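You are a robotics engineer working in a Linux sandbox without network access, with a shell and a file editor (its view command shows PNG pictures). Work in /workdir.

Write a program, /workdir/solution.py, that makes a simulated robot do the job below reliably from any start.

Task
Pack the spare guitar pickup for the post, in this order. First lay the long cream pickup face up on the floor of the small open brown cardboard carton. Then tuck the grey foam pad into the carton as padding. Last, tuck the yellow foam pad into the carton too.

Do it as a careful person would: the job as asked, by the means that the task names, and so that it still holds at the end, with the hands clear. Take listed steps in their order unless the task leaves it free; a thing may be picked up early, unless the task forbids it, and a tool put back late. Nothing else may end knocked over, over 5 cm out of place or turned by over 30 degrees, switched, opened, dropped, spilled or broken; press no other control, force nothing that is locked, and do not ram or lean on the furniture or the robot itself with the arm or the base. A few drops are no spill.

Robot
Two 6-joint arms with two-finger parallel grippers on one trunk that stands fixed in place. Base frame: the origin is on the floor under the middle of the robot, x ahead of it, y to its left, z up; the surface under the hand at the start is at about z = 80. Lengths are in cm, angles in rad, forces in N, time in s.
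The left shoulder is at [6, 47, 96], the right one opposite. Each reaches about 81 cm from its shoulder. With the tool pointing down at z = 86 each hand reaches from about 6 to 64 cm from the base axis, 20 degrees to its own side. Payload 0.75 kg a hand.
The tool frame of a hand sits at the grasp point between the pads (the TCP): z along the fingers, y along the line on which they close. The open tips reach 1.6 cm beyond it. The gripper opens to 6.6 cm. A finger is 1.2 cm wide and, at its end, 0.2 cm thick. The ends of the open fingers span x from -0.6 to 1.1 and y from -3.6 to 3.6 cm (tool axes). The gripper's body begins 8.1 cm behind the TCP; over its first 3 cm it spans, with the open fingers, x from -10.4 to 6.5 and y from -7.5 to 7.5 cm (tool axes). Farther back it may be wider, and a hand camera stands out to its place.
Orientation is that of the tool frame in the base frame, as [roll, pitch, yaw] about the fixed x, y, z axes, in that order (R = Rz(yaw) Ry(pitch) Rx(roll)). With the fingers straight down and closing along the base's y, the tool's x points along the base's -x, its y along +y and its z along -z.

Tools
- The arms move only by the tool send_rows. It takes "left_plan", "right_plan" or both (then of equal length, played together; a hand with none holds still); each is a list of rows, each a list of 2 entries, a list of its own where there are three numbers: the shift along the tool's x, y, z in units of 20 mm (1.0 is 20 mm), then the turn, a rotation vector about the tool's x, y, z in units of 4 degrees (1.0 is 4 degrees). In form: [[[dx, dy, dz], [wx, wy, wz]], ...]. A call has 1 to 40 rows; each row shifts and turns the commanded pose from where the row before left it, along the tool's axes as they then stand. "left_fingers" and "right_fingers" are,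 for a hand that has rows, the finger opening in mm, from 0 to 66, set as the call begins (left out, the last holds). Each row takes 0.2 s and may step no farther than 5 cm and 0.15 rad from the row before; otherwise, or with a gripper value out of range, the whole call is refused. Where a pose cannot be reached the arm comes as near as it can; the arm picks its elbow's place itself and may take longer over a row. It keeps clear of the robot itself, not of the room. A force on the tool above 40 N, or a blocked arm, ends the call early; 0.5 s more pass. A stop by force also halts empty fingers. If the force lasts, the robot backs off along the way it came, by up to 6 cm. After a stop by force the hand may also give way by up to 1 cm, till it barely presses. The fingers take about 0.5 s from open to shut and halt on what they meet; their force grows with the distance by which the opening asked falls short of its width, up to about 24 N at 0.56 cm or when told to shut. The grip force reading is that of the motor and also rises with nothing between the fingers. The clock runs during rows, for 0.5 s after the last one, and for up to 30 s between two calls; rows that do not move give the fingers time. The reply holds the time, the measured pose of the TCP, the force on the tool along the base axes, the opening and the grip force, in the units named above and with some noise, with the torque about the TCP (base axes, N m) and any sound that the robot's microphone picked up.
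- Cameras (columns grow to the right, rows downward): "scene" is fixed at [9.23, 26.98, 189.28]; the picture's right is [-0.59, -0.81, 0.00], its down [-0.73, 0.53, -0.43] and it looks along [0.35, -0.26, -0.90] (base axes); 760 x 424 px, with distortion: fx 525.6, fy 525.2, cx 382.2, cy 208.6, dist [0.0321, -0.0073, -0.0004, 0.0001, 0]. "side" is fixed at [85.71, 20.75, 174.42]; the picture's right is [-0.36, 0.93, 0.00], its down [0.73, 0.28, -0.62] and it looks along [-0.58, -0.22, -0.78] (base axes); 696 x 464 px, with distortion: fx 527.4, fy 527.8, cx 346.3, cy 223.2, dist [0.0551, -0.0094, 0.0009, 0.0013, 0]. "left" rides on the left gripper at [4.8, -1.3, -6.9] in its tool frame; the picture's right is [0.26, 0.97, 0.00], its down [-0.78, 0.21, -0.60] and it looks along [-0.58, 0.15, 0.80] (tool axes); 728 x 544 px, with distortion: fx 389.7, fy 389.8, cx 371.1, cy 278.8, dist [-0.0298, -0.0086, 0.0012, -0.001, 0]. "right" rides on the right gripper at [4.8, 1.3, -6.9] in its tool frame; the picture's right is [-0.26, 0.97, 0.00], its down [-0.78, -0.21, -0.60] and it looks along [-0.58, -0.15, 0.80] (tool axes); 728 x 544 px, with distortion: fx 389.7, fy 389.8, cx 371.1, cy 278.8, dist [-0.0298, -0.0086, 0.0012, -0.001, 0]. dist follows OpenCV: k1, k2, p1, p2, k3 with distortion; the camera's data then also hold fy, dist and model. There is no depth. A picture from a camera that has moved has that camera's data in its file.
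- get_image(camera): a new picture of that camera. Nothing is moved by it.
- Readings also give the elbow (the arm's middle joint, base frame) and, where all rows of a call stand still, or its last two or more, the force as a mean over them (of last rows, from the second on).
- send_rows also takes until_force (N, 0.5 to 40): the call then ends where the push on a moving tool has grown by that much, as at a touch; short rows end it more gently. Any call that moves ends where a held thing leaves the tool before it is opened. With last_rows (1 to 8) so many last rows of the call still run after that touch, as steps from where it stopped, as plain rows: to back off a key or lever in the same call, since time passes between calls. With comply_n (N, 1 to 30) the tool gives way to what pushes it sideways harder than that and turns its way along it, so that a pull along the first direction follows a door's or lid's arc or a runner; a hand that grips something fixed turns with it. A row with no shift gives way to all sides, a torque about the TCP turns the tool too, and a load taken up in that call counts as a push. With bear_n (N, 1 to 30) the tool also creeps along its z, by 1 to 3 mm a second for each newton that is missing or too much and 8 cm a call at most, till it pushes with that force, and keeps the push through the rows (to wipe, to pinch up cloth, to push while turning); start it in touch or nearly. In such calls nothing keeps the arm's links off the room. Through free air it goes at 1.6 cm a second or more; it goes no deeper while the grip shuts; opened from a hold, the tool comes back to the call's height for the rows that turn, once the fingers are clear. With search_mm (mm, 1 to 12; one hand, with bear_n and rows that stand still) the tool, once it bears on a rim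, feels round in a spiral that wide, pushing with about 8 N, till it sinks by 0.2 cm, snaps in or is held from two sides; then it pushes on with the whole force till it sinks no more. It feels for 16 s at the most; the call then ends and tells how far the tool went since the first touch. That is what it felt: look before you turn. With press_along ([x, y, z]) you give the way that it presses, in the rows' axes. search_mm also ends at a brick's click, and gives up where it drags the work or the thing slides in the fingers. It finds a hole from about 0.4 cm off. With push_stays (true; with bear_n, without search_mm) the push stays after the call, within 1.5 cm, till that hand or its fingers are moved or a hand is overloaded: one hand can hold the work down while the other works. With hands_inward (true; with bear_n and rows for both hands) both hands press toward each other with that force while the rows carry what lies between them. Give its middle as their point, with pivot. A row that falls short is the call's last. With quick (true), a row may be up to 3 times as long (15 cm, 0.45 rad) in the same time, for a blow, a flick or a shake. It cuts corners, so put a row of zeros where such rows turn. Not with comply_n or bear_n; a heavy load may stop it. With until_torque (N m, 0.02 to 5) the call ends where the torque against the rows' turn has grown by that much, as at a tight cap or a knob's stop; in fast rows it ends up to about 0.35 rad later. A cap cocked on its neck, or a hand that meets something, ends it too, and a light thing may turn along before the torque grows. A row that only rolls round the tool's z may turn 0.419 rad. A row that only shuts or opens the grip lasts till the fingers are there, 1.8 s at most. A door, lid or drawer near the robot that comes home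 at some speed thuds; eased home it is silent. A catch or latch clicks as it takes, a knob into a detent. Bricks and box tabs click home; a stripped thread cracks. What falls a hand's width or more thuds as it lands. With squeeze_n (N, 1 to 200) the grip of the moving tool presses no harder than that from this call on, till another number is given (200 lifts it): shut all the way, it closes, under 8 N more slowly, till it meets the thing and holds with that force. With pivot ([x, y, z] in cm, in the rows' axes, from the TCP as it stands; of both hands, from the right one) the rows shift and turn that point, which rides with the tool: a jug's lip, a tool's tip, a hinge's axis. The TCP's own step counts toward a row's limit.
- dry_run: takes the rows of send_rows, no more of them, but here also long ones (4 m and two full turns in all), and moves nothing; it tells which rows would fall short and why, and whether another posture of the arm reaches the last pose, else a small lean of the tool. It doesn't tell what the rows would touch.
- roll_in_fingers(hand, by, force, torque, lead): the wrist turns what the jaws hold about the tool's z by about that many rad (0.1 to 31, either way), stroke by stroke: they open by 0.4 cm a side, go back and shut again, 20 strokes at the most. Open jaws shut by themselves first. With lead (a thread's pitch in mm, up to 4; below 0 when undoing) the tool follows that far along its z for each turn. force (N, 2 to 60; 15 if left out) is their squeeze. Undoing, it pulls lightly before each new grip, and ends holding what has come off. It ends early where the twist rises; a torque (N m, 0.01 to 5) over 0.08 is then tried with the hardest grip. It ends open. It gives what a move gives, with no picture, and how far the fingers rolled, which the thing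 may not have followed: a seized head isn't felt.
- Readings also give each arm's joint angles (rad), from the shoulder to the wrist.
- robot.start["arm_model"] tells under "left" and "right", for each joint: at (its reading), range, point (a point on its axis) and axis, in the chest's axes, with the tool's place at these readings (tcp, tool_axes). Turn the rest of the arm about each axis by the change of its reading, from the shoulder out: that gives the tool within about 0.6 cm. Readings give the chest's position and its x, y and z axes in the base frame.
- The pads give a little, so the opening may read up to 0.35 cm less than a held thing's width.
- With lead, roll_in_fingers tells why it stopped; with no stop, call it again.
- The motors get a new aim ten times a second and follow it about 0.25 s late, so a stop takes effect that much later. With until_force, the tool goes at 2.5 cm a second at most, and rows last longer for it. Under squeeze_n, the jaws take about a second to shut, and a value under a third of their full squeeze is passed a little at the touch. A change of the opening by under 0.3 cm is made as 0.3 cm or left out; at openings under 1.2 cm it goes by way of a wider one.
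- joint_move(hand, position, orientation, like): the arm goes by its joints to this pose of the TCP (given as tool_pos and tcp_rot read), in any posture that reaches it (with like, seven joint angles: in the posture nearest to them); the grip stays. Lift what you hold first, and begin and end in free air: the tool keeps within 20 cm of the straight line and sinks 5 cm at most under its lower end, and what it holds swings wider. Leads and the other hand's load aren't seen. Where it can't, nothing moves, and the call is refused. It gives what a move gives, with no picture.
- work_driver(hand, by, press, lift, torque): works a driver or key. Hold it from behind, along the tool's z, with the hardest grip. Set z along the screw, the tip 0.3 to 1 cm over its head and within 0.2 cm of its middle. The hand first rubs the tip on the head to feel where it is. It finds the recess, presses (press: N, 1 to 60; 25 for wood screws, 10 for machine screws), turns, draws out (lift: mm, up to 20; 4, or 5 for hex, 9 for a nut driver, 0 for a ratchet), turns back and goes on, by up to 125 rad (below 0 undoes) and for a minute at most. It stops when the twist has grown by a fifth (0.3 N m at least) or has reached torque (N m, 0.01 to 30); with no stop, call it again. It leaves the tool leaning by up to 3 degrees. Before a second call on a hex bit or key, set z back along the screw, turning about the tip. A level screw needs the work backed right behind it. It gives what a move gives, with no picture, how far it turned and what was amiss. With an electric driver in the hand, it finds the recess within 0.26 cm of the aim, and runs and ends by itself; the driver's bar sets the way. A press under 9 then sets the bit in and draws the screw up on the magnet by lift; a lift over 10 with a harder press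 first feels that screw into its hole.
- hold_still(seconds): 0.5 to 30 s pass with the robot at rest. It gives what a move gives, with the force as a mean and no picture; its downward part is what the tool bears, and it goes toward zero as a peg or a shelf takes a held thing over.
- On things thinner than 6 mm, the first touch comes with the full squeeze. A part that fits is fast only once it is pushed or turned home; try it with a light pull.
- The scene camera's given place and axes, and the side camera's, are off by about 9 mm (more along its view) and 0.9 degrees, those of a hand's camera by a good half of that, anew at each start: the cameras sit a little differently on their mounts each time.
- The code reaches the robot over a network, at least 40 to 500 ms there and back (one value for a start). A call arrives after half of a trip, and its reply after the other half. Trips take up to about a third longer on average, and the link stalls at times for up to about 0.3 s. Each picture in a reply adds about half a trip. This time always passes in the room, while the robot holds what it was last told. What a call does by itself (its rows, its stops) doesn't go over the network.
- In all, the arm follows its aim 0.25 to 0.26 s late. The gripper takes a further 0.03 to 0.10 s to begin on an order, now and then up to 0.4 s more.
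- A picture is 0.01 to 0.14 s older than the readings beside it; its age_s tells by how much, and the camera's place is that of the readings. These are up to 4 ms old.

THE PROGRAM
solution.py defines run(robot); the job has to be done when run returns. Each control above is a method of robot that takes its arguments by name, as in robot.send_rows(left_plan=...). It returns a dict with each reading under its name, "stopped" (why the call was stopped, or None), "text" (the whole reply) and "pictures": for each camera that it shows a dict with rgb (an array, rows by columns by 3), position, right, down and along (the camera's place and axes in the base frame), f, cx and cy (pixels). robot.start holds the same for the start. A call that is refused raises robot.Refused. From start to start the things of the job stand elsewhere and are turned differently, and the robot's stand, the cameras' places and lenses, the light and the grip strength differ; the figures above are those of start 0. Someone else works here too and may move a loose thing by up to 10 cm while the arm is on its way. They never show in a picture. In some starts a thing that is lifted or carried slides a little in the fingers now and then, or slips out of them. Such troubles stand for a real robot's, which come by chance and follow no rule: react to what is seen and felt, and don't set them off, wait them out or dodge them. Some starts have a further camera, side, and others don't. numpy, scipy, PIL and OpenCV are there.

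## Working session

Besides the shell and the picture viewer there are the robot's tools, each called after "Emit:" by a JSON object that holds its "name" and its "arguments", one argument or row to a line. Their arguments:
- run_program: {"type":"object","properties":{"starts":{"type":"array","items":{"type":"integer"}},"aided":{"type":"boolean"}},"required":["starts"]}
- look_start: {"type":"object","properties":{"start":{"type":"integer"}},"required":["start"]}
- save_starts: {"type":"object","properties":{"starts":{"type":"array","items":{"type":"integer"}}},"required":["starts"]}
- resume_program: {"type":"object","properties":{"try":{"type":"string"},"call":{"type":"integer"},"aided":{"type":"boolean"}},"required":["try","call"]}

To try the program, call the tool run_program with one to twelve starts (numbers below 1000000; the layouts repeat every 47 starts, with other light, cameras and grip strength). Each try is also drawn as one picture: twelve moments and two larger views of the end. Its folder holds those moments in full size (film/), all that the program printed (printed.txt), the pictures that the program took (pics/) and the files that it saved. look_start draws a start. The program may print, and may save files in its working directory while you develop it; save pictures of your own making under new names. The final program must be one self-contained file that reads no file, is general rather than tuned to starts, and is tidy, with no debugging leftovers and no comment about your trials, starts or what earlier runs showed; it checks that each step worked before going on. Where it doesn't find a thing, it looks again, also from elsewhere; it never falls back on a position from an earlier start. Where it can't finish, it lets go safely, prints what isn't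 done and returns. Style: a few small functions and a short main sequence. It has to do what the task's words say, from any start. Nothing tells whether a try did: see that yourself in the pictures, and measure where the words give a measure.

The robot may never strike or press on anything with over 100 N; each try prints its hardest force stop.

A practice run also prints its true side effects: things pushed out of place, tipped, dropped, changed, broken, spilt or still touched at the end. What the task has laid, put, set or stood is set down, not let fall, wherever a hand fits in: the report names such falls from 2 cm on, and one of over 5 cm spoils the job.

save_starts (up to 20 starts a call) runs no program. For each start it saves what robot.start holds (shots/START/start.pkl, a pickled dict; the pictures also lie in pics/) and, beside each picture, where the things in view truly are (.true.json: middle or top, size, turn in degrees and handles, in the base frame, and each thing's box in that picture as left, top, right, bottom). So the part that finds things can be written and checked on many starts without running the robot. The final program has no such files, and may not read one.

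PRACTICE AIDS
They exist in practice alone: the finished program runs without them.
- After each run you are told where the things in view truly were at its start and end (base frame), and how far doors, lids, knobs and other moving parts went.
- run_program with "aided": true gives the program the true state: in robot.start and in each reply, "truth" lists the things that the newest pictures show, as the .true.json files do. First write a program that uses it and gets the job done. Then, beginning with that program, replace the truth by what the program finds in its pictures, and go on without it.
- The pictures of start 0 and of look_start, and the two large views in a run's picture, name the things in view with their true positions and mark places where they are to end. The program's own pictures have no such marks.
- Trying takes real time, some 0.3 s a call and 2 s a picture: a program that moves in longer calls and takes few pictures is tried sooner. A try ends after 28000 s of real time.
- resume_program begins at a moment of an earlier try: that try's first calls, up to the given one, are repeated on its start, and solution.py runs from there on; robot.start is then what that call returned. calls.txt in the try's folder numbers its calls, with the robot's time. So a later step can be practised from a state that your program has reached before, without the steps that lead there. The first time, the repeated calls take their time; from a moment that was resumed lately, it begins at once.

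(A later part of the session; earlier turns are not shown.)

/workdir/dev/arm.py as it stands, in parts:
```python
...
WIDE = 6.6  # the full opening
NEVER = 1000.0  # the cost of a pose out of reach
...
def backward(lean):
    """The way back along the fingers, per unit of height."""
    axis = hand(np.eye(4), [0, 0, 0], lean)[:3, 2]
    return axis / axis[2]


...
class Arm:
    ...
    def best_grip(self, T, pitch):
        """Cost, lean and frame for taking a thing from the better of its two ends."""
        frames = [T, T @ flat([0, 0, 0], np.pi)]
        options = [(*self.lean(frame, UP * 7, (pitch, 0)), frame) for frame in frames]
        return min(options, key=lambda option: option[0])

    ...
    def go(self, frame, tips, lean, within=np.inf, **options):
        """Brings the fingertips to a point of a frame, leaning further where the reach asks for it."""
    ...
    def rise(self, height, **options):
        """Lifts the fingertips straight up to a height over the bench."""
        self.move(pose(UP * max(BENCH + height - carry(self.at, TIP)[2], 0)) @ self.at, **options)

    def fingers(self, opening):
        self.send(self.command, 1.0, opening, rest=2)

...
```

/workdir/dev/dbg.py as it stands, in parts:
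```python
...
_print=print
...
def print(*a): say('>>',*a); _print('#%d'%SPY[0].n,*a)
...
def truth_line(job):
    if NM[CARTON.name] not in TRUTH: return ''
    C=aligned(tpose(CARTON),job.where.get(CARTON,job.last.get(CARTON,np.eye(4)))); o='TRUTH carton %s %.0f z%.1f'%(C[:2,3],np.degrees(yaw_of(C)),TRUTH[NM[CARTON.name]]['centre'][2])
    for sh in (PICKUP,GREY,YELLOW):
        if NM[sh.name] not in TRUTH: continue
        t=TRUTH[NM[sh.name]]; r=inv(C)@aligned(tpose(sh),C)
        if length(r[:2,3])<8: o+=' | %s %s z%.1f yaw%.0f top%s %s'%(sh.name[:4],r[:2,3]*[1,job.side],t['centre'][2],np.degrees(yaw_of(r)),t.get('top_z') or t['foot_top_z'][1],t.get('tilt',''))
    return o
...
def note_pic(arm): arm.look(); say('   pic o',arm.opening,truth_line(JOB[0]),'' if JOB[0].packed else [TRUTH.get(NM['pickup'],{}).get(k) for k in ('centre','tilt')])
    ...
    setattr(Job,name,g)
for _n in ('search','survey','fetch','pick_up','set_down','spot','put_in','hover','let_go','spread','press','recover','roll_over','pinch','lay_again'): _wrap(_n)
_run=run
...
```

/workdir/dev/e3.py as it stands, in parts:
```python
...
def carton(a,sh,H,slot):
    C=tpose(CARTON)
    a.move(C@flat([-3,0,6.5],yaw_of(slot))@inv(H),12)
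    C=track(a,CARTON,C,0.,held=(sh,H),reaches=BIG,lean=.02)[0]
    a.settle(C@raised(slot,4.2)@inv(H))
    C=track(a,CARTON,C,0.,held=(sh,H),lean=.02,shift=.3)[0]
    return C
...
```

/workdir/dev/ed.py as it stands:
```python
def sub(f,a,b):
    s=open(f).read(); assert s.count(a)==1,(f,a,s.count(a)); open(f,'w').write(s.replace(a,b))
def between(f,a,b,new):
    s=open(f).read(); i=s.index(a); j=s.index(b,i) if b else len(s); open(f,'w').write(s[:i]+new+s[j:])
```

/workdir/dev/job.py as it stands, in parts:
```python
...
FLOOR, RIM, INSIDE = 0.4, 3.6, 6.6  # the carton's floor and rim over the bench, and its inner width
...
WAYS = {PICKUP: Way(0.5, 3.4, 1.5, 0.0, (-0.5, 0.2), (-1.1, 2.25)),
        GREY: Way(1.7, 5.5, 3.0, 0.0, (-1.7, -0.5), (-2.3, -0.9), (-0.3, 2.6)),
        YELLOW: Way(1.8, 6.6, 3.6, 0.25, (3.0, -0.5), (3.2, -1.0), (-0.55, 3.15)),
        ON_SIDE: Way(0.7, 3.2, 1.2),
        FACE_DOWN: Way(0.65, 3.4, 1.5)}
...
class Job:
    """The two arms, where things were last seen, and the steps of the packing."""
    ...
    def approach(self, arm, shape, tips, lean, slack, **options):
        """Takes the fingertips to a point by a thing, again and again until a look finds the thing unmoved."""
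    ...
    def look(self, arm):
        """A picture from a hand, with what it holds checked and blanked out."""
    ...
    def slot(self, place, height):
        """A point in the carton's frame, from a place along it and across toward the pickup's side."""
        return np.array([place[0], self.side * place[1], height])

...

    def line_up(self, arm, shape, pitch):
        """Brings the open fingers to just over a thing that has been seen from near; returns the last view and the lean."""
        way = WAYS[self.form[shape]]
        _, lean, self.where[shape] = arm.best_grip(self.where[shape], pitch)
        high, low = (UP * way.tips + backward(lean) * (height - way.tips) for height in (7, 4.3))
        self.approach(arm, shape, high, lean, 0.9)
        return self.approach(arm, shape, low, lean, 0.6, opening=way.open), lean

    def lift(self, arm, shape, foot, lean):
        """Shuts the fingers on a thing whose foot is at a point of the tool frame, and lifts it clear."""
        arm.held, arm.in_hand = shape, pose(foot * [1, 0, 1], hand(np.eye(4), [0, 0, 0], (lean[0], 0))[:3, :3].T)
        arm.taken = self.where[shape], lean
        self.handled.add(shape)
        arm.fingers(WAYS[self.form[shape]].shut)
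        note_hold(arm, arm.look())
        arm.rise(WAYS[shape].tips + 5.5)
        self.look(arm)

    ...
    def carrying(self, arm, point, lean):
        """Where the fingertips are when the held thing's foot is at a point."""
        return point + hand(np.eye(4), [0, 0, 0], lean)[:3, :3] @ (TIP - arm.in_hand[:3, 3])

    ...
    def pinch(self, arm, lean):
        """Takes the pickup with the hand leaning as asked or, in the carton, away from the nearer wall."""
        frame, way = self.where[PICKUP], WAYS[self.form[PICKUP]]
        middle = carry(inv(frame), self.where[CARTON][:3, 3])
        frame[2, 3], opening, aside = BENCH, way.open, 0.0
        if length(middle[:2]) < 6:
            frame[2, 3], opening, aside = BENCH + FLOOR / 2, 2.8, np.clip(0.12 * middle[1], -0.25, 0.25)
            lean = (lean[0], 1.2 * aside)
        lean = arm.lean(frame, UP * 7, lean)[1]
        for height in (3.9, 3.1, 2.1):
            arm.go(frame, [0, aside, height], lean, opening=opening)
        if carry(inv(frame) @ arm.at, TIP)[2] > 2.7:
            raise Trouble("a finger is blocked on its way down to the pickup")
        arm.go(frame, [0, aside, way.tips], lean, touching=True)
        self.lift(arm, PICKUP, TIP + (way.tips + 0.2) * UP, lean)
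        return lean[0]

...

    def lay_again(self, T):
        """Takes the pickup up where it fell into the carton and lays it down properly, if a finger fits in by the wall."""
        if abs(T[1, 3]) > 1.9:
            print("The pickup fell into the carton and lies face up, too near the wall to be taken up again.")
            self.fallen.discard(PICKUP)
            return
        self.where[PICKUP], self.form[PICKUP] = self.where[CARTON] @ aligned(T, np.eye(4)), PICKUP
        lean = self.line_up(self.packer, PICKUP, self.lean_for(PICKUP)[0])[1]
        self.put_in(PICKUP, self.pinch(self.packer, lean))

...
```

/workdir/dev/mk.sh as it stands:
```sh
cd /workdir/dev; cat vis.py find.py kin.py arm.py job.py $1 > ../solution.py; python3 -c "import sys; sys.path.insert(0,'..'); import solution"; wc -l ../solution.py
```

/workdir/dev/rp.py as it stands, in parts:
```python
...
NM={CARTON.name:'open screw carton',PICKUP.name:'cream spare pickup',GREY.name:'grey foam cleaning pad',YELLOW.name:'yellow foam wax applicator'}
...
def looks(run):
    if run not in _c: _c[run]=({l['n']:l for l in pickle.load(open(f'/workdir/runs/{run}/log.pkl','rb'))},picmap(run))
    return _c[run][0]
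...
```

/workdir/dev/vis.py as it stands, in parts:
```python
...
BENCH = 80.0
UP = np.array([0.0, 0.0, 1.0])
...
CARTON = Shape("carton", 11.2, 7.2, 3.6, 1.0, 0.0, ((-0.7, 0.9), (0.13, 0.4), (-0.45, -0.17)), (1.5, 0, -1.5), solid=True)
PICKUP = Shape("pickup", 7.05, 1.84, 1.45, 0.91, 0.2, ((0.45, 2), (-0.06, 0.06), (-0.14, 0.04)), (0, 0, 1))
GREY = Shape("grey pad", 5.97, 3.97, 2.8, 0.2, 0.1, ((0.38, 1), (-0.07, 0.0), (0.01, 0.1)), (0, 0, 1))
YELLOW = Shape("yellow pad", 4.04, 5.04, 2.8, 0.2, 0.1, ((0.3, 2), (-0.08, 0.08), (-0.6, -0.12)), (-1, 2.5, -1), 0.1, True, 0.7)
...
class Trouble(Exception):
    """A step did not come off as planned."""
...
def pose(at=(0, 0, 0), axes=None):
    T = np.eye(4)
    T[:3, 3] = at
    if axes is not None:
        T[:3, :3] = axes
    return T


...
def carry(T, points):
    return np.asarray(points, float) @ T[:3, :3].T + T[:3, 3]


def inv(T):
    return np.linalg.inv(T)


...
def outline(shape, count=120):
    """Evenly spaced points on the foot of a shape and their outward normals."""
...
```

Emit:
{"name": "run_program", "arguments": {
  "starts": [5,6,11,2],
  "aided": true
}}

```text
start 5: the program ran to its end; ended at 226 s after 208 calls; force stops 0; side effects: none; picture: runs/024_start5/film.png
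truly, at the start (base frame, cm): cream spare pickup middle [25.7, -11.5, 80.7], turned -61.0 degrees; screw box top [41.5, -1.7, 80.4], turned 62.0 degrees; grey foam cleaning pad middle [39.0, 11.0, 81.4]; open screw carton middle [41.5, -1.7, 81.8], turned 62.0 degrees; yellow foam wax applicator middle [35.9, -15.5, 81.4]; nine volt battery middle [31.5, 9.2, 80.8], turned -90.0 degrees; white index card middle [58.0, 1.0, 80.0], turned -90.0 degrees; red test probe middle [64.5, 25.0, 80.6], turned -90.0 degrees; rubber stamp middle [55.0, -31.0, 83.9], turned -90.0 degrees; black test probe middle [64.5, 33.0, 80.6], turned -90.0 degrees; maple finish sample middle [62.0, -13.0, 80.6], turned -86.0 degrees
truly, at the end (base frame, cm): cream spare pickup middle [37.5, -2.0, 81.1], turned -126.0 degrees; screw box top [39.9, -2.6, 80.4], turned 55.0 degrees; grey foam cleaning pad middle [39.0, 11.0, 81.4]; open screw carton middle [39.9, -2.6, 81.8], turned 55.0 degrees; yellow foam wax applicator middle [35.9, -15.5, 81.4]; ink pad lid middle [53.5, -41.5, 81.4], turned to -0.0 degrees (shut 0.0, open 115.0); black ink pad middle [53.7, -41.5, 80.6], turned -90.0 degrees; third tuning peg middle [59.9, 46.7, 83.3], turned to 0.0 degrees (shut 0.0, open 360.0); first tuning peg middle [59.9, 53.5, 83.3], turned to 0.0 degrees (shut 0.0, open 360.0); rubber stamp middle [55.0, -31.0, 83.9], turned -90.0 degrees; mahogany offcut middle [63.0, -54.0, 82.2], turned -90.0 degrees
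truly, parts that move: third tuning peg turns from 0 (shut) to 360 (open) degrees: 0 at the start, 0 to 0 on the way, 0 at the end; first tuning peg turns from 0 (shut) to 360 (open) degrees: 0 at the start, 0 to 0 on the way, 0 at the end; ink pad lid turns from 0 (shut) to 115 (open) degrees: -0 at the start, -0 to -0 on the way, -0 at the end; control plate tone knob turns from 0 (shut) to 300 (open) degrees: 0 at the start, 0 to 0 on the way, 0 at the end; second tuning peg turns from 0 (shut) to 360 (open) degrees: 0 at the start, 0 to 0 on the way, 0 at the end; second string post turns from 0 (shut) to 360 (open) degrees: 0 at the start, 0 to 0 on the way, 0 at the end; third string post turns from 0 (shut) to 360 (open) degrees: 0 at the start, 0 to 0 on the way, 0 at the end; control plate volume knob turns from 0 (shut) to 300 (open) degrees: 0 at the start, 0 to 0 on the way, 0 at the end
#26 DROP 86.4  carton [41.5 -1.7] 62 z81.8 | pick [-0.4   1.82] z81.1 yaw-3 top81.9 0
#26 Trying again: fake
#55 LAID  carton [40.8 -1.5] 61 z81.8 | pick [-1.1   0.54] z81.1 yaw1 top81.9 0
#75 DROP 86.5  carton [41.  -1.9] 55 z81.8 | pick [ 0.78 -1.29] z81.1 yaw-19 top81.9 0
#75 Trying again: fake
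#104 LAID  carton [41.1 -1.9] 55 z81.8 | pick [-1.01  0.39] z81.1 yaw-0 top81.9 0
#117 Trying again: the right arm stopped: stopped in row 8 (right hand): the held thing left the tool; the commanded pose is now the measured one
#146 LAID  carton [40.6 -2.5] 55 z81.8 | pick [-1.    0.03] z81.1 yaw1 top81.9 0
#166 DROP 86.4  carton [40.3 -2.9] 55 z81.8 | pick [ 0.57 -1.68] z81.1 yaw-5 top81.9 0
#166 Trying again: fake
#195 LAID  carton [40.1 -2.7] 54 z81.8 | pick [-0.97  0.65] z81.1 yaw0 top81.9 0
end t226 right TRUTH carton [39.9 -2.6] 55 z81.8 | pick [-0.89  2.31] z81.1 yaw-1 top81.9 0

start 6: the program ran to its end; ended at 314 s after 214 calls; force stops 0; side effects: none; picture: runs/024_start6/film.png
truly, at the start (base frame, cm): cream spare pickup middle [40.4, -10.0, 80.7], turned -86.0 degrees; screw box top [51.1, 13.2, 80.4], turned 44.0 degrees; grey foam cleaning pad middle [47.9, 29.7, 81.4]; open screw carton middle [51.1, 13.2, 81.8], turned 44.0 degrees; yellow foam wax applicator middle [48.0, -11.6, 81.4]; nine volt battery middle [36.5, 18.9, 80.8], turned -90.0 degrees; third tuning peg middle [64.8, 26.7, 83.3], turned to 0.0 degrees (shut 0.0, open 360.0); second tuning peg middle [64.8, 30.1, 83.3], turned to 0.0 degrees (shut 0.0, open 360.0); third string post middle [67.9, 26.7, 85.7], turned to 0.0 degrees (shut 0.0, open 360.0); first tuning peg middle [64.8, 33.5, 83.3], turned to 0.0 degrees (shut 0.0, open 360.0); second string post middle [67.9, 30.1, 85.7], turned to 0.0 degrees (shut 0.0, open 360.0); first string post middle [67.9, 33.5, 85.7], turned to 0.0 degrees (shut 0.0, open 360.0); sixth string post middle [72.1, 26.7, 85.7], turned to -0.0 degrees (shut 0.0, open 360.0); black test probe middle [69.5, 13.0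, 80.6], turned -90.0 degrees; fifth string post middle [72.1, 30.1, 85.7], turned to -0.0 degrees (shut 0.0, open 360.0); fourth string post middle [72.1, 33.5, 85.7], turned to -0.0 degrees (shut 0.0, open 360.0)
truly, at the end (base frame, cm): cream spare pickup middle [47.3, 14.4, 81.1], turned 44.0 degrees; screw box top [49.5, 13.5, 80.4], turned 44.0 degrees; grey foam cleaning pad middle [47.9, 29.7, 81.4]; open screw carton middle [49.5, 13.5, 81.8], turned 44.0 degrees; yellow foam wax applicator middle [48.0, -11.6, 81.4]; nine volt battery middle [36.5, 18.9, 80.8], turned -90.0 degrees; rubber stamp middle [60.0, -51.0, 83.9], turned -90.0 degrees; ink pad lid middle [58.5, -61.5, 81.4], turned to -0.0 degrees (shut 0.0, open 115.0); black ink pad middle [58.7, -61.5, 80.6], turned -90.0 degrees
truly, parts that move: third tuning peg turns from 0 (shut) to 360 (open) degrees: 0 at the start, 0 to 0 on the way, 0 at the end; second tuning peg turns from 0 (shut) to 360 (open) degrees: 0 at the start, 0 to 0 on the way, 0 at the end; third string post turns from 0 (shut) to 360 (open) degrees: 0 at the start, 0 to 0 on the way, 0 at the end; first tuning peg turns from 0 (shut) to 360 (open) degrees: 0 at the start, 0 to 0 on the way, 0 at the end; second string post turns from 0 (shut) to 360 (open) degrees: 0 at the start, 0 to 0 on the way, 0 at the end; first string post turns from 0 (shut) to 360 (open) degrees: 0 at the start, 0 to 0 on the way, 0 at the end; sixth string post turns from 0 (shut) to 360 (open) degrees: -0 at the start, -0 to -0 on the way, -0 at the end; fifth string post turns from 0 (shut) to 360 (open) degrees: -0 at the start, -0 to -0 on the way, -0 at the end
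#46 DROP 86.6  carton [51.1 13.2] 44 z81.8 | pick [-0.37  0.91] z81.1 yaw-5 top81.9 0
#46 Trying again: fake
#75 LAID  carton [51.  13.2] 44 z81.8 | pick [-1.14  0.69] z81.1 yaw-0 top81.9 0
#95 DROP 86.6  carton [50.8 13.3] 44 z81.8 | pick [0.68 1.28] z81.1 yaw5 top81.9 0
#95 Trying again: fake
#124 LAID  carton [50.6 13.4] 44 z81.8 | pick [-1.07  0.76] z81.1 yaw-0 top81.9 0
#144 DROP 86.6  carton [50.3 13.7] 44 z81.8 | pick [-0.17  1.84] z81.1 yaw-7 top81.9 0
#144 Trying again: fake
#158 Trying again: the left arm stopped: stopped in row 8 (left hand): the held thing left the tool; the commanded pose is now the measured one
#172 Trying again: the left arm stopped: stopped in row 8 (left hand): the held thing left the tool; the commanded pose is now the measured one
#201 LAID  carton [49.5 13.6] 43 z81.8 | pick [-1.16  0.67] z81.1 yaw-0 top81.9 0
end t314 left TRUTH carton [49.5 13.5] 44 z81.8 | pick [-0.96  2.18] z81.1 yaw-0 top81.9 0

start 11: the program ran to its end; ended at 209 s after 164 calls; force stops 0; side effects: none; picture: runs/024_start11/film.png
truly, at the start (base frame, cm): cream spare pickup middle [34.3, -38.8, 80.7], turned 117.0 degrees; screw box top [48.2, -10.4, 80.4], turned -62.0 degrees; grey foam cleaning pad middle [36.7, 0.6, 81.4]; open screw carton middle [48.2, -10.4, 81.8], turned -62.0 degrees; yellow foam wax applicator middle [44.1, -40.4, 81.4]; first tuning peg middle [59.8, 28.5, 83.3], turned to 0.0 degrees (shut 0.0, open 360.0); cork-faced neck rest middle [65.0, 40.0, 81.8], turned -90.0 degrees; second tuning peg middle [59.8, 25.1, 83.3], turned to 0.0 degrees (shut 0.0, open 360.0); third tuning peg middle [59.8, 21.7, 83.3], turned to 0.0 degrees (shut 0.0, open 360.0); rubber stamp middle [55.0, -56.0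, 83.9], turned -90.0 degrees; maple finish sample middle [62.0, -38.0, 80.6], turned -86.0 degrees; sixth tuning peg middle [70.2, 21.7, 83.3], turned to -0.0 degrees (shut 0.0, open 360.0); white index card middle [58.0, -24.0, 80.0], turned -90.0 degrees
truly, at the end (base frame, cm): cream spare pickup middle [46.5, -13.1, 81.1], turned -64.0 degrees; screw box top [48.1, -11.1, 80.4], turned -63.0 degrees; grey foam cleaning pad middle [36.7, 0.6, 81.4]; open screw carton middle [48.1, -11.1, 81.8], turned -63.0 degrees; yellow foam wax applicator middle [44.1, -40.4, 81.4]; rubber stamp middle [55.0, -56.0, 83.9], turned -90.0 degrees; ink pad lid middle [53.5, -66.5, 81.4], turned to -0.0 degrees (shut 0.0, open 115.0); black ink pad middle [53.7, -66.5, 80.6], turned -90.0 degrees
truly, parts that move: first tuning peg turns from 0 (shut) to 360 (open) degrees: 0 at the start, 0 to 0 on the way, 0 at the end; second tuning peg turns from 0 (shut) to 360 (open) degrees: 0 at the start, 0 to 0 on the way, 0 at the end; third tuning peg turns from 0 (shut) to 360 (open) degrees: 0 at the start, 0 to 0 on the way, 0 at the end; sixth tuning peg turns from 0 (shut) to 360 (open) degrees: -0 at the start, -0 to -0 on the way, -0 at the end; ink pad lid turns from 0 (shut) to 115 (open) degrees: -0 at the start, -0 to -0 on the way, -0 at the end; control plate tone knob turns from 0 (shut) to 300 (open) degrees: 0 at the start, 0 to 0 on the way, 0 at the end; control plate volume knob turns from 0 (shut) to 300 (open) degrees: 0 at the start, 0 to 0 on the way, 0 at the end; third string post turns from 0 (shut) to 360 (open) degrees: 0 at the start, 0 to 0 on the way, 0 at the end
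#24 DROP 86.4  carton [ 48.2 -10.4] 118 z81.8 | pick [0.96 0.96] z81.1 yaw-5 top81.9 0
#24 Trying again: fake
#53 LAID  carton [ 48.1 -10.6] 117 z81.8 | pick [-0.98  0.5 ] z81.1 yaw-0 top81.9 0
#73 DROP 86.6  carton [ 48.1 -10.6] 117 z81.8 | pick [ 0.03 -1.48] z81.1 yaw-1 top81.9 0
#73 Trying again: fake
#102 LAID  carton [ 48.3 -10.6] 117 z81.8 | pick [-1.11  0.68] z81.1 yaw-0 top81.9 0
#122 DROP 86.4  carton [ 48.1 -10.8] 117 z81.8 | pick [-0.17  0.76] z81.1 yaw-4 top81.9 0
#122 Trying again: fake
#151 LAID  carton [ 48.  -11.1] 117 z81.8 | pick [-1.16  0.59] z81.1 yaw-1 top81.9 0
end t209 right TRUTH carton [ 48.1 -11.1] 117 z81.8 | pick [-1.06  2.33] z81.1 yaw-1 top81.9 0

start 2: the program ran to its end; ended at 263 s after 177 calls; force stops 1, the hardest at 40 N; side effects: none; picture: runs/024_start2/film.png
truly, at the start (base frame, cm): cream spare pickup middle [34.2, -20.9, 80.7], turned -74.0 degrees; screw box top [44.7, -25.7, 80.4], turned -58.0 degrees; grey foam cleaning pad middle [39.8, 4.0, 81.4]; open screw carton middle [44.7, -25.7, 81.8], turned -58.0 degrees; yellow foam wax applicator middle [53.0, -39.2, 81.4]; rubber stamp middle [60.0, -51.0, 83.9], turned -90.0 degrees; first tuning peg middle [64.8, 33.5, 83.3], turned to 0.0 degrees (shut 0.0, open 360.0); first string post middle [67.9, 33.5, 85.7], turned to 0.0 degrees (shut 0.0, open 360.0); ink pad lid middle [58.5, -61.5, 81.4], turned to -0.0 degrees (shut 0.0, open 115.0); second tuning peg middle [64.8, 30.1, 83.3], turned to 0.0 degrees (shut 0.0, open 360.0); black ink pad middle [58.7, -61.5, 80.6], turned -90.0 degrees; cork-faced neck rest middle [70.0, 45.0, 81.8], turned -90.0 degrees; third tuning peg middle [64.8, 26.7, 83.3], turned to 0.0 degrees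 (shut 0.0, open 360.0); fourth string post middle [72.1, 33.5, 85.7], turned to -0.0 degrees (shut 0.0, open 360.0); maple finish sample middle [67.0, -33.0, 80.6], turned -86.0 degrees; fifth string post middle [72.1, 30.1, 85.7], turned to -0.0 degrees (shut 0.0, open 360.0)
truly, at the end (base frame, cm): cream spare pickup middle [44.2, -24.9, 81.1], turned 118.0 degrees; screw box top [46.7, -24.8, 80.4], turned -62.0 degrees; grey foam cleaning pad middle [39.8, 4.0, 81.4]; open screw carton middle [46.7, -24.8, 81.8], turned -62.0 degrees; yellow foam wax applicator middle [53.0, -39.2, 81.4]; rubber stamp middle [60.0, -51.0, 83.9], turned -90.0 degrees; ink pad lid middle [58.5, -61.5, 81.4], turned to -0.0 degrees (shut 0.0, open 115.0); black ink pad middle [58.7, -61.5, 80.6], turned -90.0 degrees
truly, parts that move: first tuning peg turns from 0 (shut) to 360 (open) degrees: 0 at the start, 0 to 0 on the way, 0 at the end; first string post turns from 0 (shut) to 360 (open) degrees: 0 at the start, 0 to 0 on the way, 0 at the end; ink pad lid turns from 0 (shut) to 115 (open) degrees: -0 at the start, -0 to -0 on the way, -0 at the end; second tuning peg turns from 0 (shut) to 360 (open) degrees: 0 at the start, 0 to 0 on the way, 0 at the end; third tuning peg turns from 0 (shut) to 360 (open) degrees: 0 at the start, 0 to 0 on the way, 0 at the end; fourth string post turns from 0 (shut) to 360 (open) degrees: -0 at the start, -0 to -0 on the way, -0 at the end; fifth string post turns from 0 (shut) to 360 (open) degrees: -0 at the start, -0 to -0 on the way, -0 at the end; control plate tone knob turns from 0 (shut) to 300 (open) degrees: 0 at the start, 0 to 0 on the way, 0 at the end
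#21 Trying again: the right arm stopped: stopped in row 7 (right hand): the held thing left the tool; the commanded pose is now the measured one
#33 Trying again: the right arm stopped: stopped in row 5 (right hand): the force on the tool passed its limit at 40 N (the readings are from after the stop); the commanded pose is now the measured one
#66 LAID  carton [ 46.6 -25.1] -61 z81.8 | pick [-1.05  0.45] z81.1 yaw0 top81.9 0
#86 DROP 85.8  carton [ 46.7 -25.1] -61 z81.8 | pick [ 0.5  -1.32] z81.1 yaw2 top81.9 0
#86 Trying again: fake
#115 LAID  carton [ 46.6 -25.1] -61 z81.8 | pick [-1.14  0.4 ] z81.1 yaw0 top81.9 0
#135 DROP 86.4  carton [ 46.7 -25.1] -61 z81.8 | pick [ 0.74 -1.54] z81.1 yaw-5 top81.9 0
#135 Trying again: fake
#164 LAID  carton [ 46.8 -24.9] -62 z81.8 | pick [-1.09  0.55] z81.1 yaw-1 top81.9 0
end t263 right TRUTH carton [ 46.7 -24.8] -62 z81.8 | pick [-1.09  2.25] z81.1 yaw-0 top81.9 0
```

```bash
cd /workdir/dev; awk '{n=substr($1,2)+0} n>=20 && n<=52' ../runs/024_start2/log.txt | grep "^#" | cut -c1-200; python3 - <<'E'
from rp import *
for n,L in looks('024_start2').items():
    if 20<n<50: t=L['truth'][NM['pickup']]; c=L['truth'][NM['carton']]; print(n,t['centre'],t['tilt'],t['yaw'],c['centre'],c['yaw'])
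E
```

```text
#20 t28    hold pickup [ 0.07 -0.01  0.04] [-0. -1.  0.] e0.95 s1.00 col0.96 in_hand [0.39 0.   2.15] true [ 0.53 -0.1   1.46] 0
#20 t28 == put_in pickup 
#21 t31 TEXT clock: 31.3
#21 t31    r to [ 45.91 -25.87  87.21] err [-8.81  3.98  0.24] rot 127.5 tilt 0 F [1. 1. 1.] o 1.44 0.1
#21 t31 >> Trying again: the right arm stopped: stopped in row 7 (right hand): the held thing left the tool; the commanded pose is now the measured one
#21 t31 == recover
#22 t33    r to [ 37.1  -21.89  88.  ] err [-0.05 -0.01  0.28] rot 0.3 tilt 1 F [ -1.  -1. -10.] o 1.44 0.1
#22 t33 == survey pickup
#23 t38    r to [ 43.35 -23.34  91.1 ] err [ 0.08 -0.01  0.47] rot 1.0 tilt 0 F [-17.  -9.  -3.] o 6.6 0.0
#24 t38    fit rec carton [ 44.51 -25.57  80.08] yaw -62 tilt 0.2 e1.00 s1.00 seen1.00 col0.96
#24 t38    fit rec pickup [ 37.66 -21.38  80.16] yaw -107 tilt 1.2 e1.00 s1.00 seen0.61 col0.75
#24 t38    lying pickup (array([-6.88,  4.08,  0.08]), array([-0., -1.])) droop [-0.49  0.52  0.  ] TRUTH carton [ 44.7 -25.7] -58 z81.8
#24 t38 == fetch pickup
#25 t43    r to [ 36.02 -23.81  91.  ] err [-0.05 -0.2  -0.25] rot 1.2 tilt 0 F [13. 12. -0.] o 6.6 0.0
#26 t43    fit rec pickup [ 37.59 -21.94  80.38] yaw 73 tilt 2.3 e0.91 s1.00 seen1.00 col0.77
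#27 t44    r to [ 36.84 -24.32  91.38] err [-0.08  0.26  0.37] rot 1.1 tilt 0 F [-13.  -7.  -4.] o 6.6 0.0
#28 t44    fit rec pickup [ 37.59 -21.82  80.19] yaw 73 tilt 0.3 e1.00 s1.00 seen1.00 col0.77
#28 t44 == pick_up right pickup 
#29 t46    r to [ 37.59 -21.82  87.19] err [0.34 0.51 0.05] rot 1.5 tilt 0 F [-3. -3.  3.] o 6.6 0.1
#30 t46    fit rec pickup [ 37.41 -21.76  80.14] yaw 73 tilt 0.3 e1.00 s1.00 seen0.92 col0.76
#31 t48    r to [ 37.41 -21.76  84.44] err [-0.29 -0.28 -0.08] rot 0.4 tilt 0 F [4. 2. 7.] o 3.39 0.1
#32 t48    fit rec pickup [ 37.5  -21.8   80.14] yaw 73 tilt 0.3 e1.00 s1.00 seen1.00 col0.76
#33 t50 TEXT clock: 50.5
#33 t50    r to [ 37.5  -21.8   80.64] err [0.65 0.51 2.86] rot 2.9 tilt 0 F [-2. -1.  4.] o 3.39 0.1
#33 t50 >> Trying again: the right arm stopped: stopped in row 5 (right hand): the force on the tool passed its limit at 40 N (the readings are from after the stop); the commanded pose is now the meas
#33 t50 == recover
#34 t52    r to [ 38.15 -21.29  88.  ] err [-0.27 -0.18 -0.32] rot 0.9 tilt 3 F [ -1.  -1. -10.] o 3.39 0.0
#34 t52 == survey pickup
#35 t58    r to [ 43.32 -23.33  91.08] err [ 0.01 -0.05 -0.23] rot 0.4 tilt 0 F [-16. -10.  -2.] o 6.6 0.1
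#36 t58    fit rec carton [ 45.45 -24.96  80.09] yaw -62 tilt 0.3 e1.00 s1.00 seen0.97 col0.95
#36 t58    fit rec pickup None
#36 t58    lying pickup None droop [-0.6   0.78  0.  ] TRUTH carton [ 45.6 -25.1] -59 z81.8
#36 t58 == fetch pickup
#37 t64    r to [ 36.76 -24.19  91.14] err [-0.08 -0.07  0.18] rot 0.2 tilt 0 F [13. 10.  0.] o 6.6 0.0
#38 t64    fit rec pickup [ 37.63 -21.92  80.13] yaw 73 tilt 0.5 e1.00 s1.00 seen1.00 col0.77
#38 t64 == pick_up right pickup 
#39 t66    r to [ 37.63 -21.92  87.13] err [-0.12 -0.12 -0.1 ] rot 0.6 tilt 0 F [-12. -11.  -0.] o 6.6 0.0
#40 t66    fit rec pickup [ 37.5  -21.81  80.13] yaw 73 tilt 0.3 e1.00 s1.00 seen1.00 col0.77
#41 t68    r to [ 37.5  -21.81  84.43] err [0.03 0.11 0.05] rot 0.1 tilt 0 F [2. 1. 6.] o 3.39 0.0
#42 t68    fit rec pickup [ 37.48 -21.78  80.12] yaw 73 tilt 0.6 e1.00 s1.00 seen1.00 col0.82
#43 t70    r to [ 37.48 -21.78  80.62] err [0.05 0.   0.04] rot 0.1 tilt 0 F [4. 4. 6.] o 3.39 0.0
#44 t70    fit rec pickup [ 37.53 -21.79  80.14] yaw 73 tilt 0.6 e1.00 s1.00 seen1.00 col0.95
#46 t72    hold pickup [0.03 0.01 0.06] [ 1. -1. -0.] e1.00 s1.00 col0.92 in_hand [ 0.35 -0.    2.12] true [ 0.49 -0.17  1.46] 0
#47 t74    r to [ 37.48 -21.8   86.  ] err [ 0.04 -0.08 -0.16] rot 0.4 tilt 0 F [ -1.  -1. -10.] o 1.74 10.1
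#48 t74    hold pickup [ 0.04 -0.01  0.04] [ 0. -2. -0.] e1.00 s1.00 col0.78 in_hand [ 0.35 -0.    2.12] true [ 0.52 -0.13  1.44] 1
#48 t74 == put_in pickup 
#48 t74 == hover right  
#49 t80    r to [ 45.   -24.63  86.37] err [-0.05  0.03 -0.16] rot 0.3 tilt 0 F [-12.  -6.   0.] o 1.74 9.7
#50 t80    hold pickup [-0.    0.    0.01] [ 0. -1. -0.] e0.95 s1.00 col0.89 in_hand [ 0.31 -0.    2.08] true [ 0.05 -0.09  1.41] 1
#50 t80    fit hover carton [ 45.42 -25.01  80.09] yaw -62 tilt 0.0 e0.00 s0.00 seen0.39
#51 t82    r to [ 52.23 -18.62  94.09] err [ 0.09 -0.   -0.39] rot 0.4 tilt 0 F [-26. -17.  -8.] o 1.74 9.7
#52 t82    hold pickup [-0.   -0.01 -0.18] [-0. -2. -0.] e1.00 s1.00 col0.93 in_hand [0.31 0.   2.07] true [ 0.15 -0.02  1.5 ] 1
#52 t82    fit rec carton [ 45.91 -24.75  79.77] yaw -64 tilt 0.1 e1.00 s1.00 seen0.71 col0.90
#52 t82 == hover right  
24 [37.6, -22.0, 80.7] 0 -103.0 [44.7, -25.7, 81.8] -58.0
26 [37.6, -22.0, 80.7] 0 -103.0 [44.7, -25.7, 81.8] -58.0
28 [37.6, -22.0, 80.7] 0 -103.0 [44.7, -25.7, 81.8] -58.0
30 [37.6, -22.0, 80.7] 0 -103.0 [44.7, -25.7, 81.8] -58.0
32 [37.6, -22.0, 80.7] 0 -103.0 [44.7, -25.7, 81.8] -58.0
36 [37.6, -22.0, 80.7] 0 -103.0 [45.6, -25.1, 81.8] -59.0
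38 [37.6, -22.0, 80.7] 0 -103.0 [45.6, -25.1, 81.8] -59.0
40 [37.6, -22.0, 80.7] 0 -103.0 [45.6, -25.1, 81.8] -59.0
42 [37.6, -22.0, 80.7] 0 -103.0 [45.6, -25.1, 81.8] -59.0
44 [37.6, -22.0, 80.7] 0 -103.0 [46.6, -25.1, 81.8] -61.0
46 [37.6, -22.0, 80.7] 0 -103.0 [46.6, -25.1, 81.8] -61.0
48 [37.6, -22.1, 86.0] 1 -103.0 [46.6, -25.1, 81.8] -61.0
```

```bash
cd /workdir/dev; python3 - <<'E'
from ed import *
between('job.py','    def line_up(self','    def lift(self','''    def wall(self, T):
        """Where, along a thing's y, the carton's nearest wall stands beside it, and whether the thing is in the carton."""
        walls = carry(inv(T) @ self.where[CARTON], outline(CARTON)[0])
        inside = (abs(carry(inv(self.where[CARTON]), T[:3, 3])[:2]) < [CARTON.length / 2, CARTON.width / 2]).all()
        return min(walls[abs(walls[:, 0]) < 1.5, 1], key=abs, default=NEVER), inside

    def drag(self, arm, shape, lean, way):
        """Slides a thing sideways with the shut fingertips on its top."""
        top = self.form[shape].height
        for y, height in ((0, top + 1.5), (0, top + 0.5), (0, top - 0.45), (way, top - 0.45)):
            arm.go(self.where[shape], [0, y, height], lean, opening=0, touching=height < top)
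        arm.rise(7, opening=WIDE)
        self.where[shape] = self.where[shape] @ pose([0, 0.7 * way, 0])

    def line_up(self, arm, shape, pitch):
        """Brings the open fingers to just over a thing, with room beside it; returns the last view and the lean."""
        for drags_left in (2, 1, 0):
            way = WAYS[self.form[shape]]
            _, lean, self.where[shape] = arm.best_grip(self.where[shape], pitch)
            high, low = (UP * way.tips + backward(lean) * (height - way.tips) for height in (7, 4.3))
            self.approach(arm, shape, high, lean, 0.9)
            view = self.approach(arm, shape, low, lean, 0.6, opening=way.open)
            wall, inside = self.wall(self.where[shape])
            lacking = (1.7 if inside else way.open / 2 + 1.3) - abs(wall)
            if lacking < 0 or not drags_left:
                return view, lean
            self.drag(arm, shape, lean, -np.sign(wall) * (lacking + 1.0))

''')
between('job.py','        middle = carry(inv(frame), self.where[CARTON][:3, 3])\n        frame[2, 3], opening, aside','        lean = arm.lean(frame, UP * 7, lean)[1]\n        for height in (3.9','''        wall, inside = self.wall(frame)
        frame[2, 3], opening, aside = BENCH, way.open, 0.0
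        if inside:
            frame[2, 3], opening = BENCH + FLOOR / 2, 2.8
            aside = -np.sign(wall) * np.clip(0.12 * (CARTON.width / 2 - abs(wall)), 0, 0.25)
            lean = (lean[0], 1.2 * aside)
''')
between('job.py','    def lay_again(self','        self.where[PICKUP], self.form[PICKUP] = self.where[CARTON] @ aligned','''    def lay_again(self, T):
        """Takes the pickup up where it fell into the carton and lays it down properly."""
''')
sub('dbg.py',"'pinch','lay_again')","'pinch','lay_again','drag')")
E
cat > x6.py <<'E'

import random
TODO=[(PICKUP,0,5.0),(PICKUP,1,2.2),(GREY,0,5.9),(YELLOW,0,6.4)]
_hover=Job.hover
def _h(self,arm,place,lean):
    shape=arm.held
    if TODO and TODO[0][0] is shape:
        _,ins,y=TODO.pop(0)
        rnd=random.Random(int(abs(self.robot.start['right_tool_pos'][0])*100)+len(TODO))
        frame=self.where[CARTON]; off=(rnd.uniform(-1,1),y*(rnd.choice((1,-1)) if ins else 1)); lean=(lean[0],0)
        arm.go(frame,self.carrying(arm,self.slot(off,RIM+3),lean),lean)
        arm.go(frame,self.carrying(arm,self.slot(off,RIM+(1.7 if ins else .2)),lean),lean,within=.3)
        arm.fingers(shape.width+1.0); arm.rise(9); arm.fingers(1.5); note_pic(arm)
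        _print('#%d DROP'%SPY[0].n,shape.name,truth_line(self)[5:])
        raise Trouble('fake')
    return _hover(self,arm,place,lean)
Job.hover=_h
_drag=Job.drag
def _d(self,arm,shape,lean,way):
    _drag(self,arm,shape,lean,way); arm.look(); _print('#%d DRAG %.1f'%(SPY[0].n,way),truth_line(self)[5:])
Job.drag=_d
E
sed -i 's/if length(r\[:2,3\])<8:/if length(r[:2,3])<11:/' dbg.py; sh mk.sh "dbg.py x6.py"
```

```text
1163 ../solution.py
```

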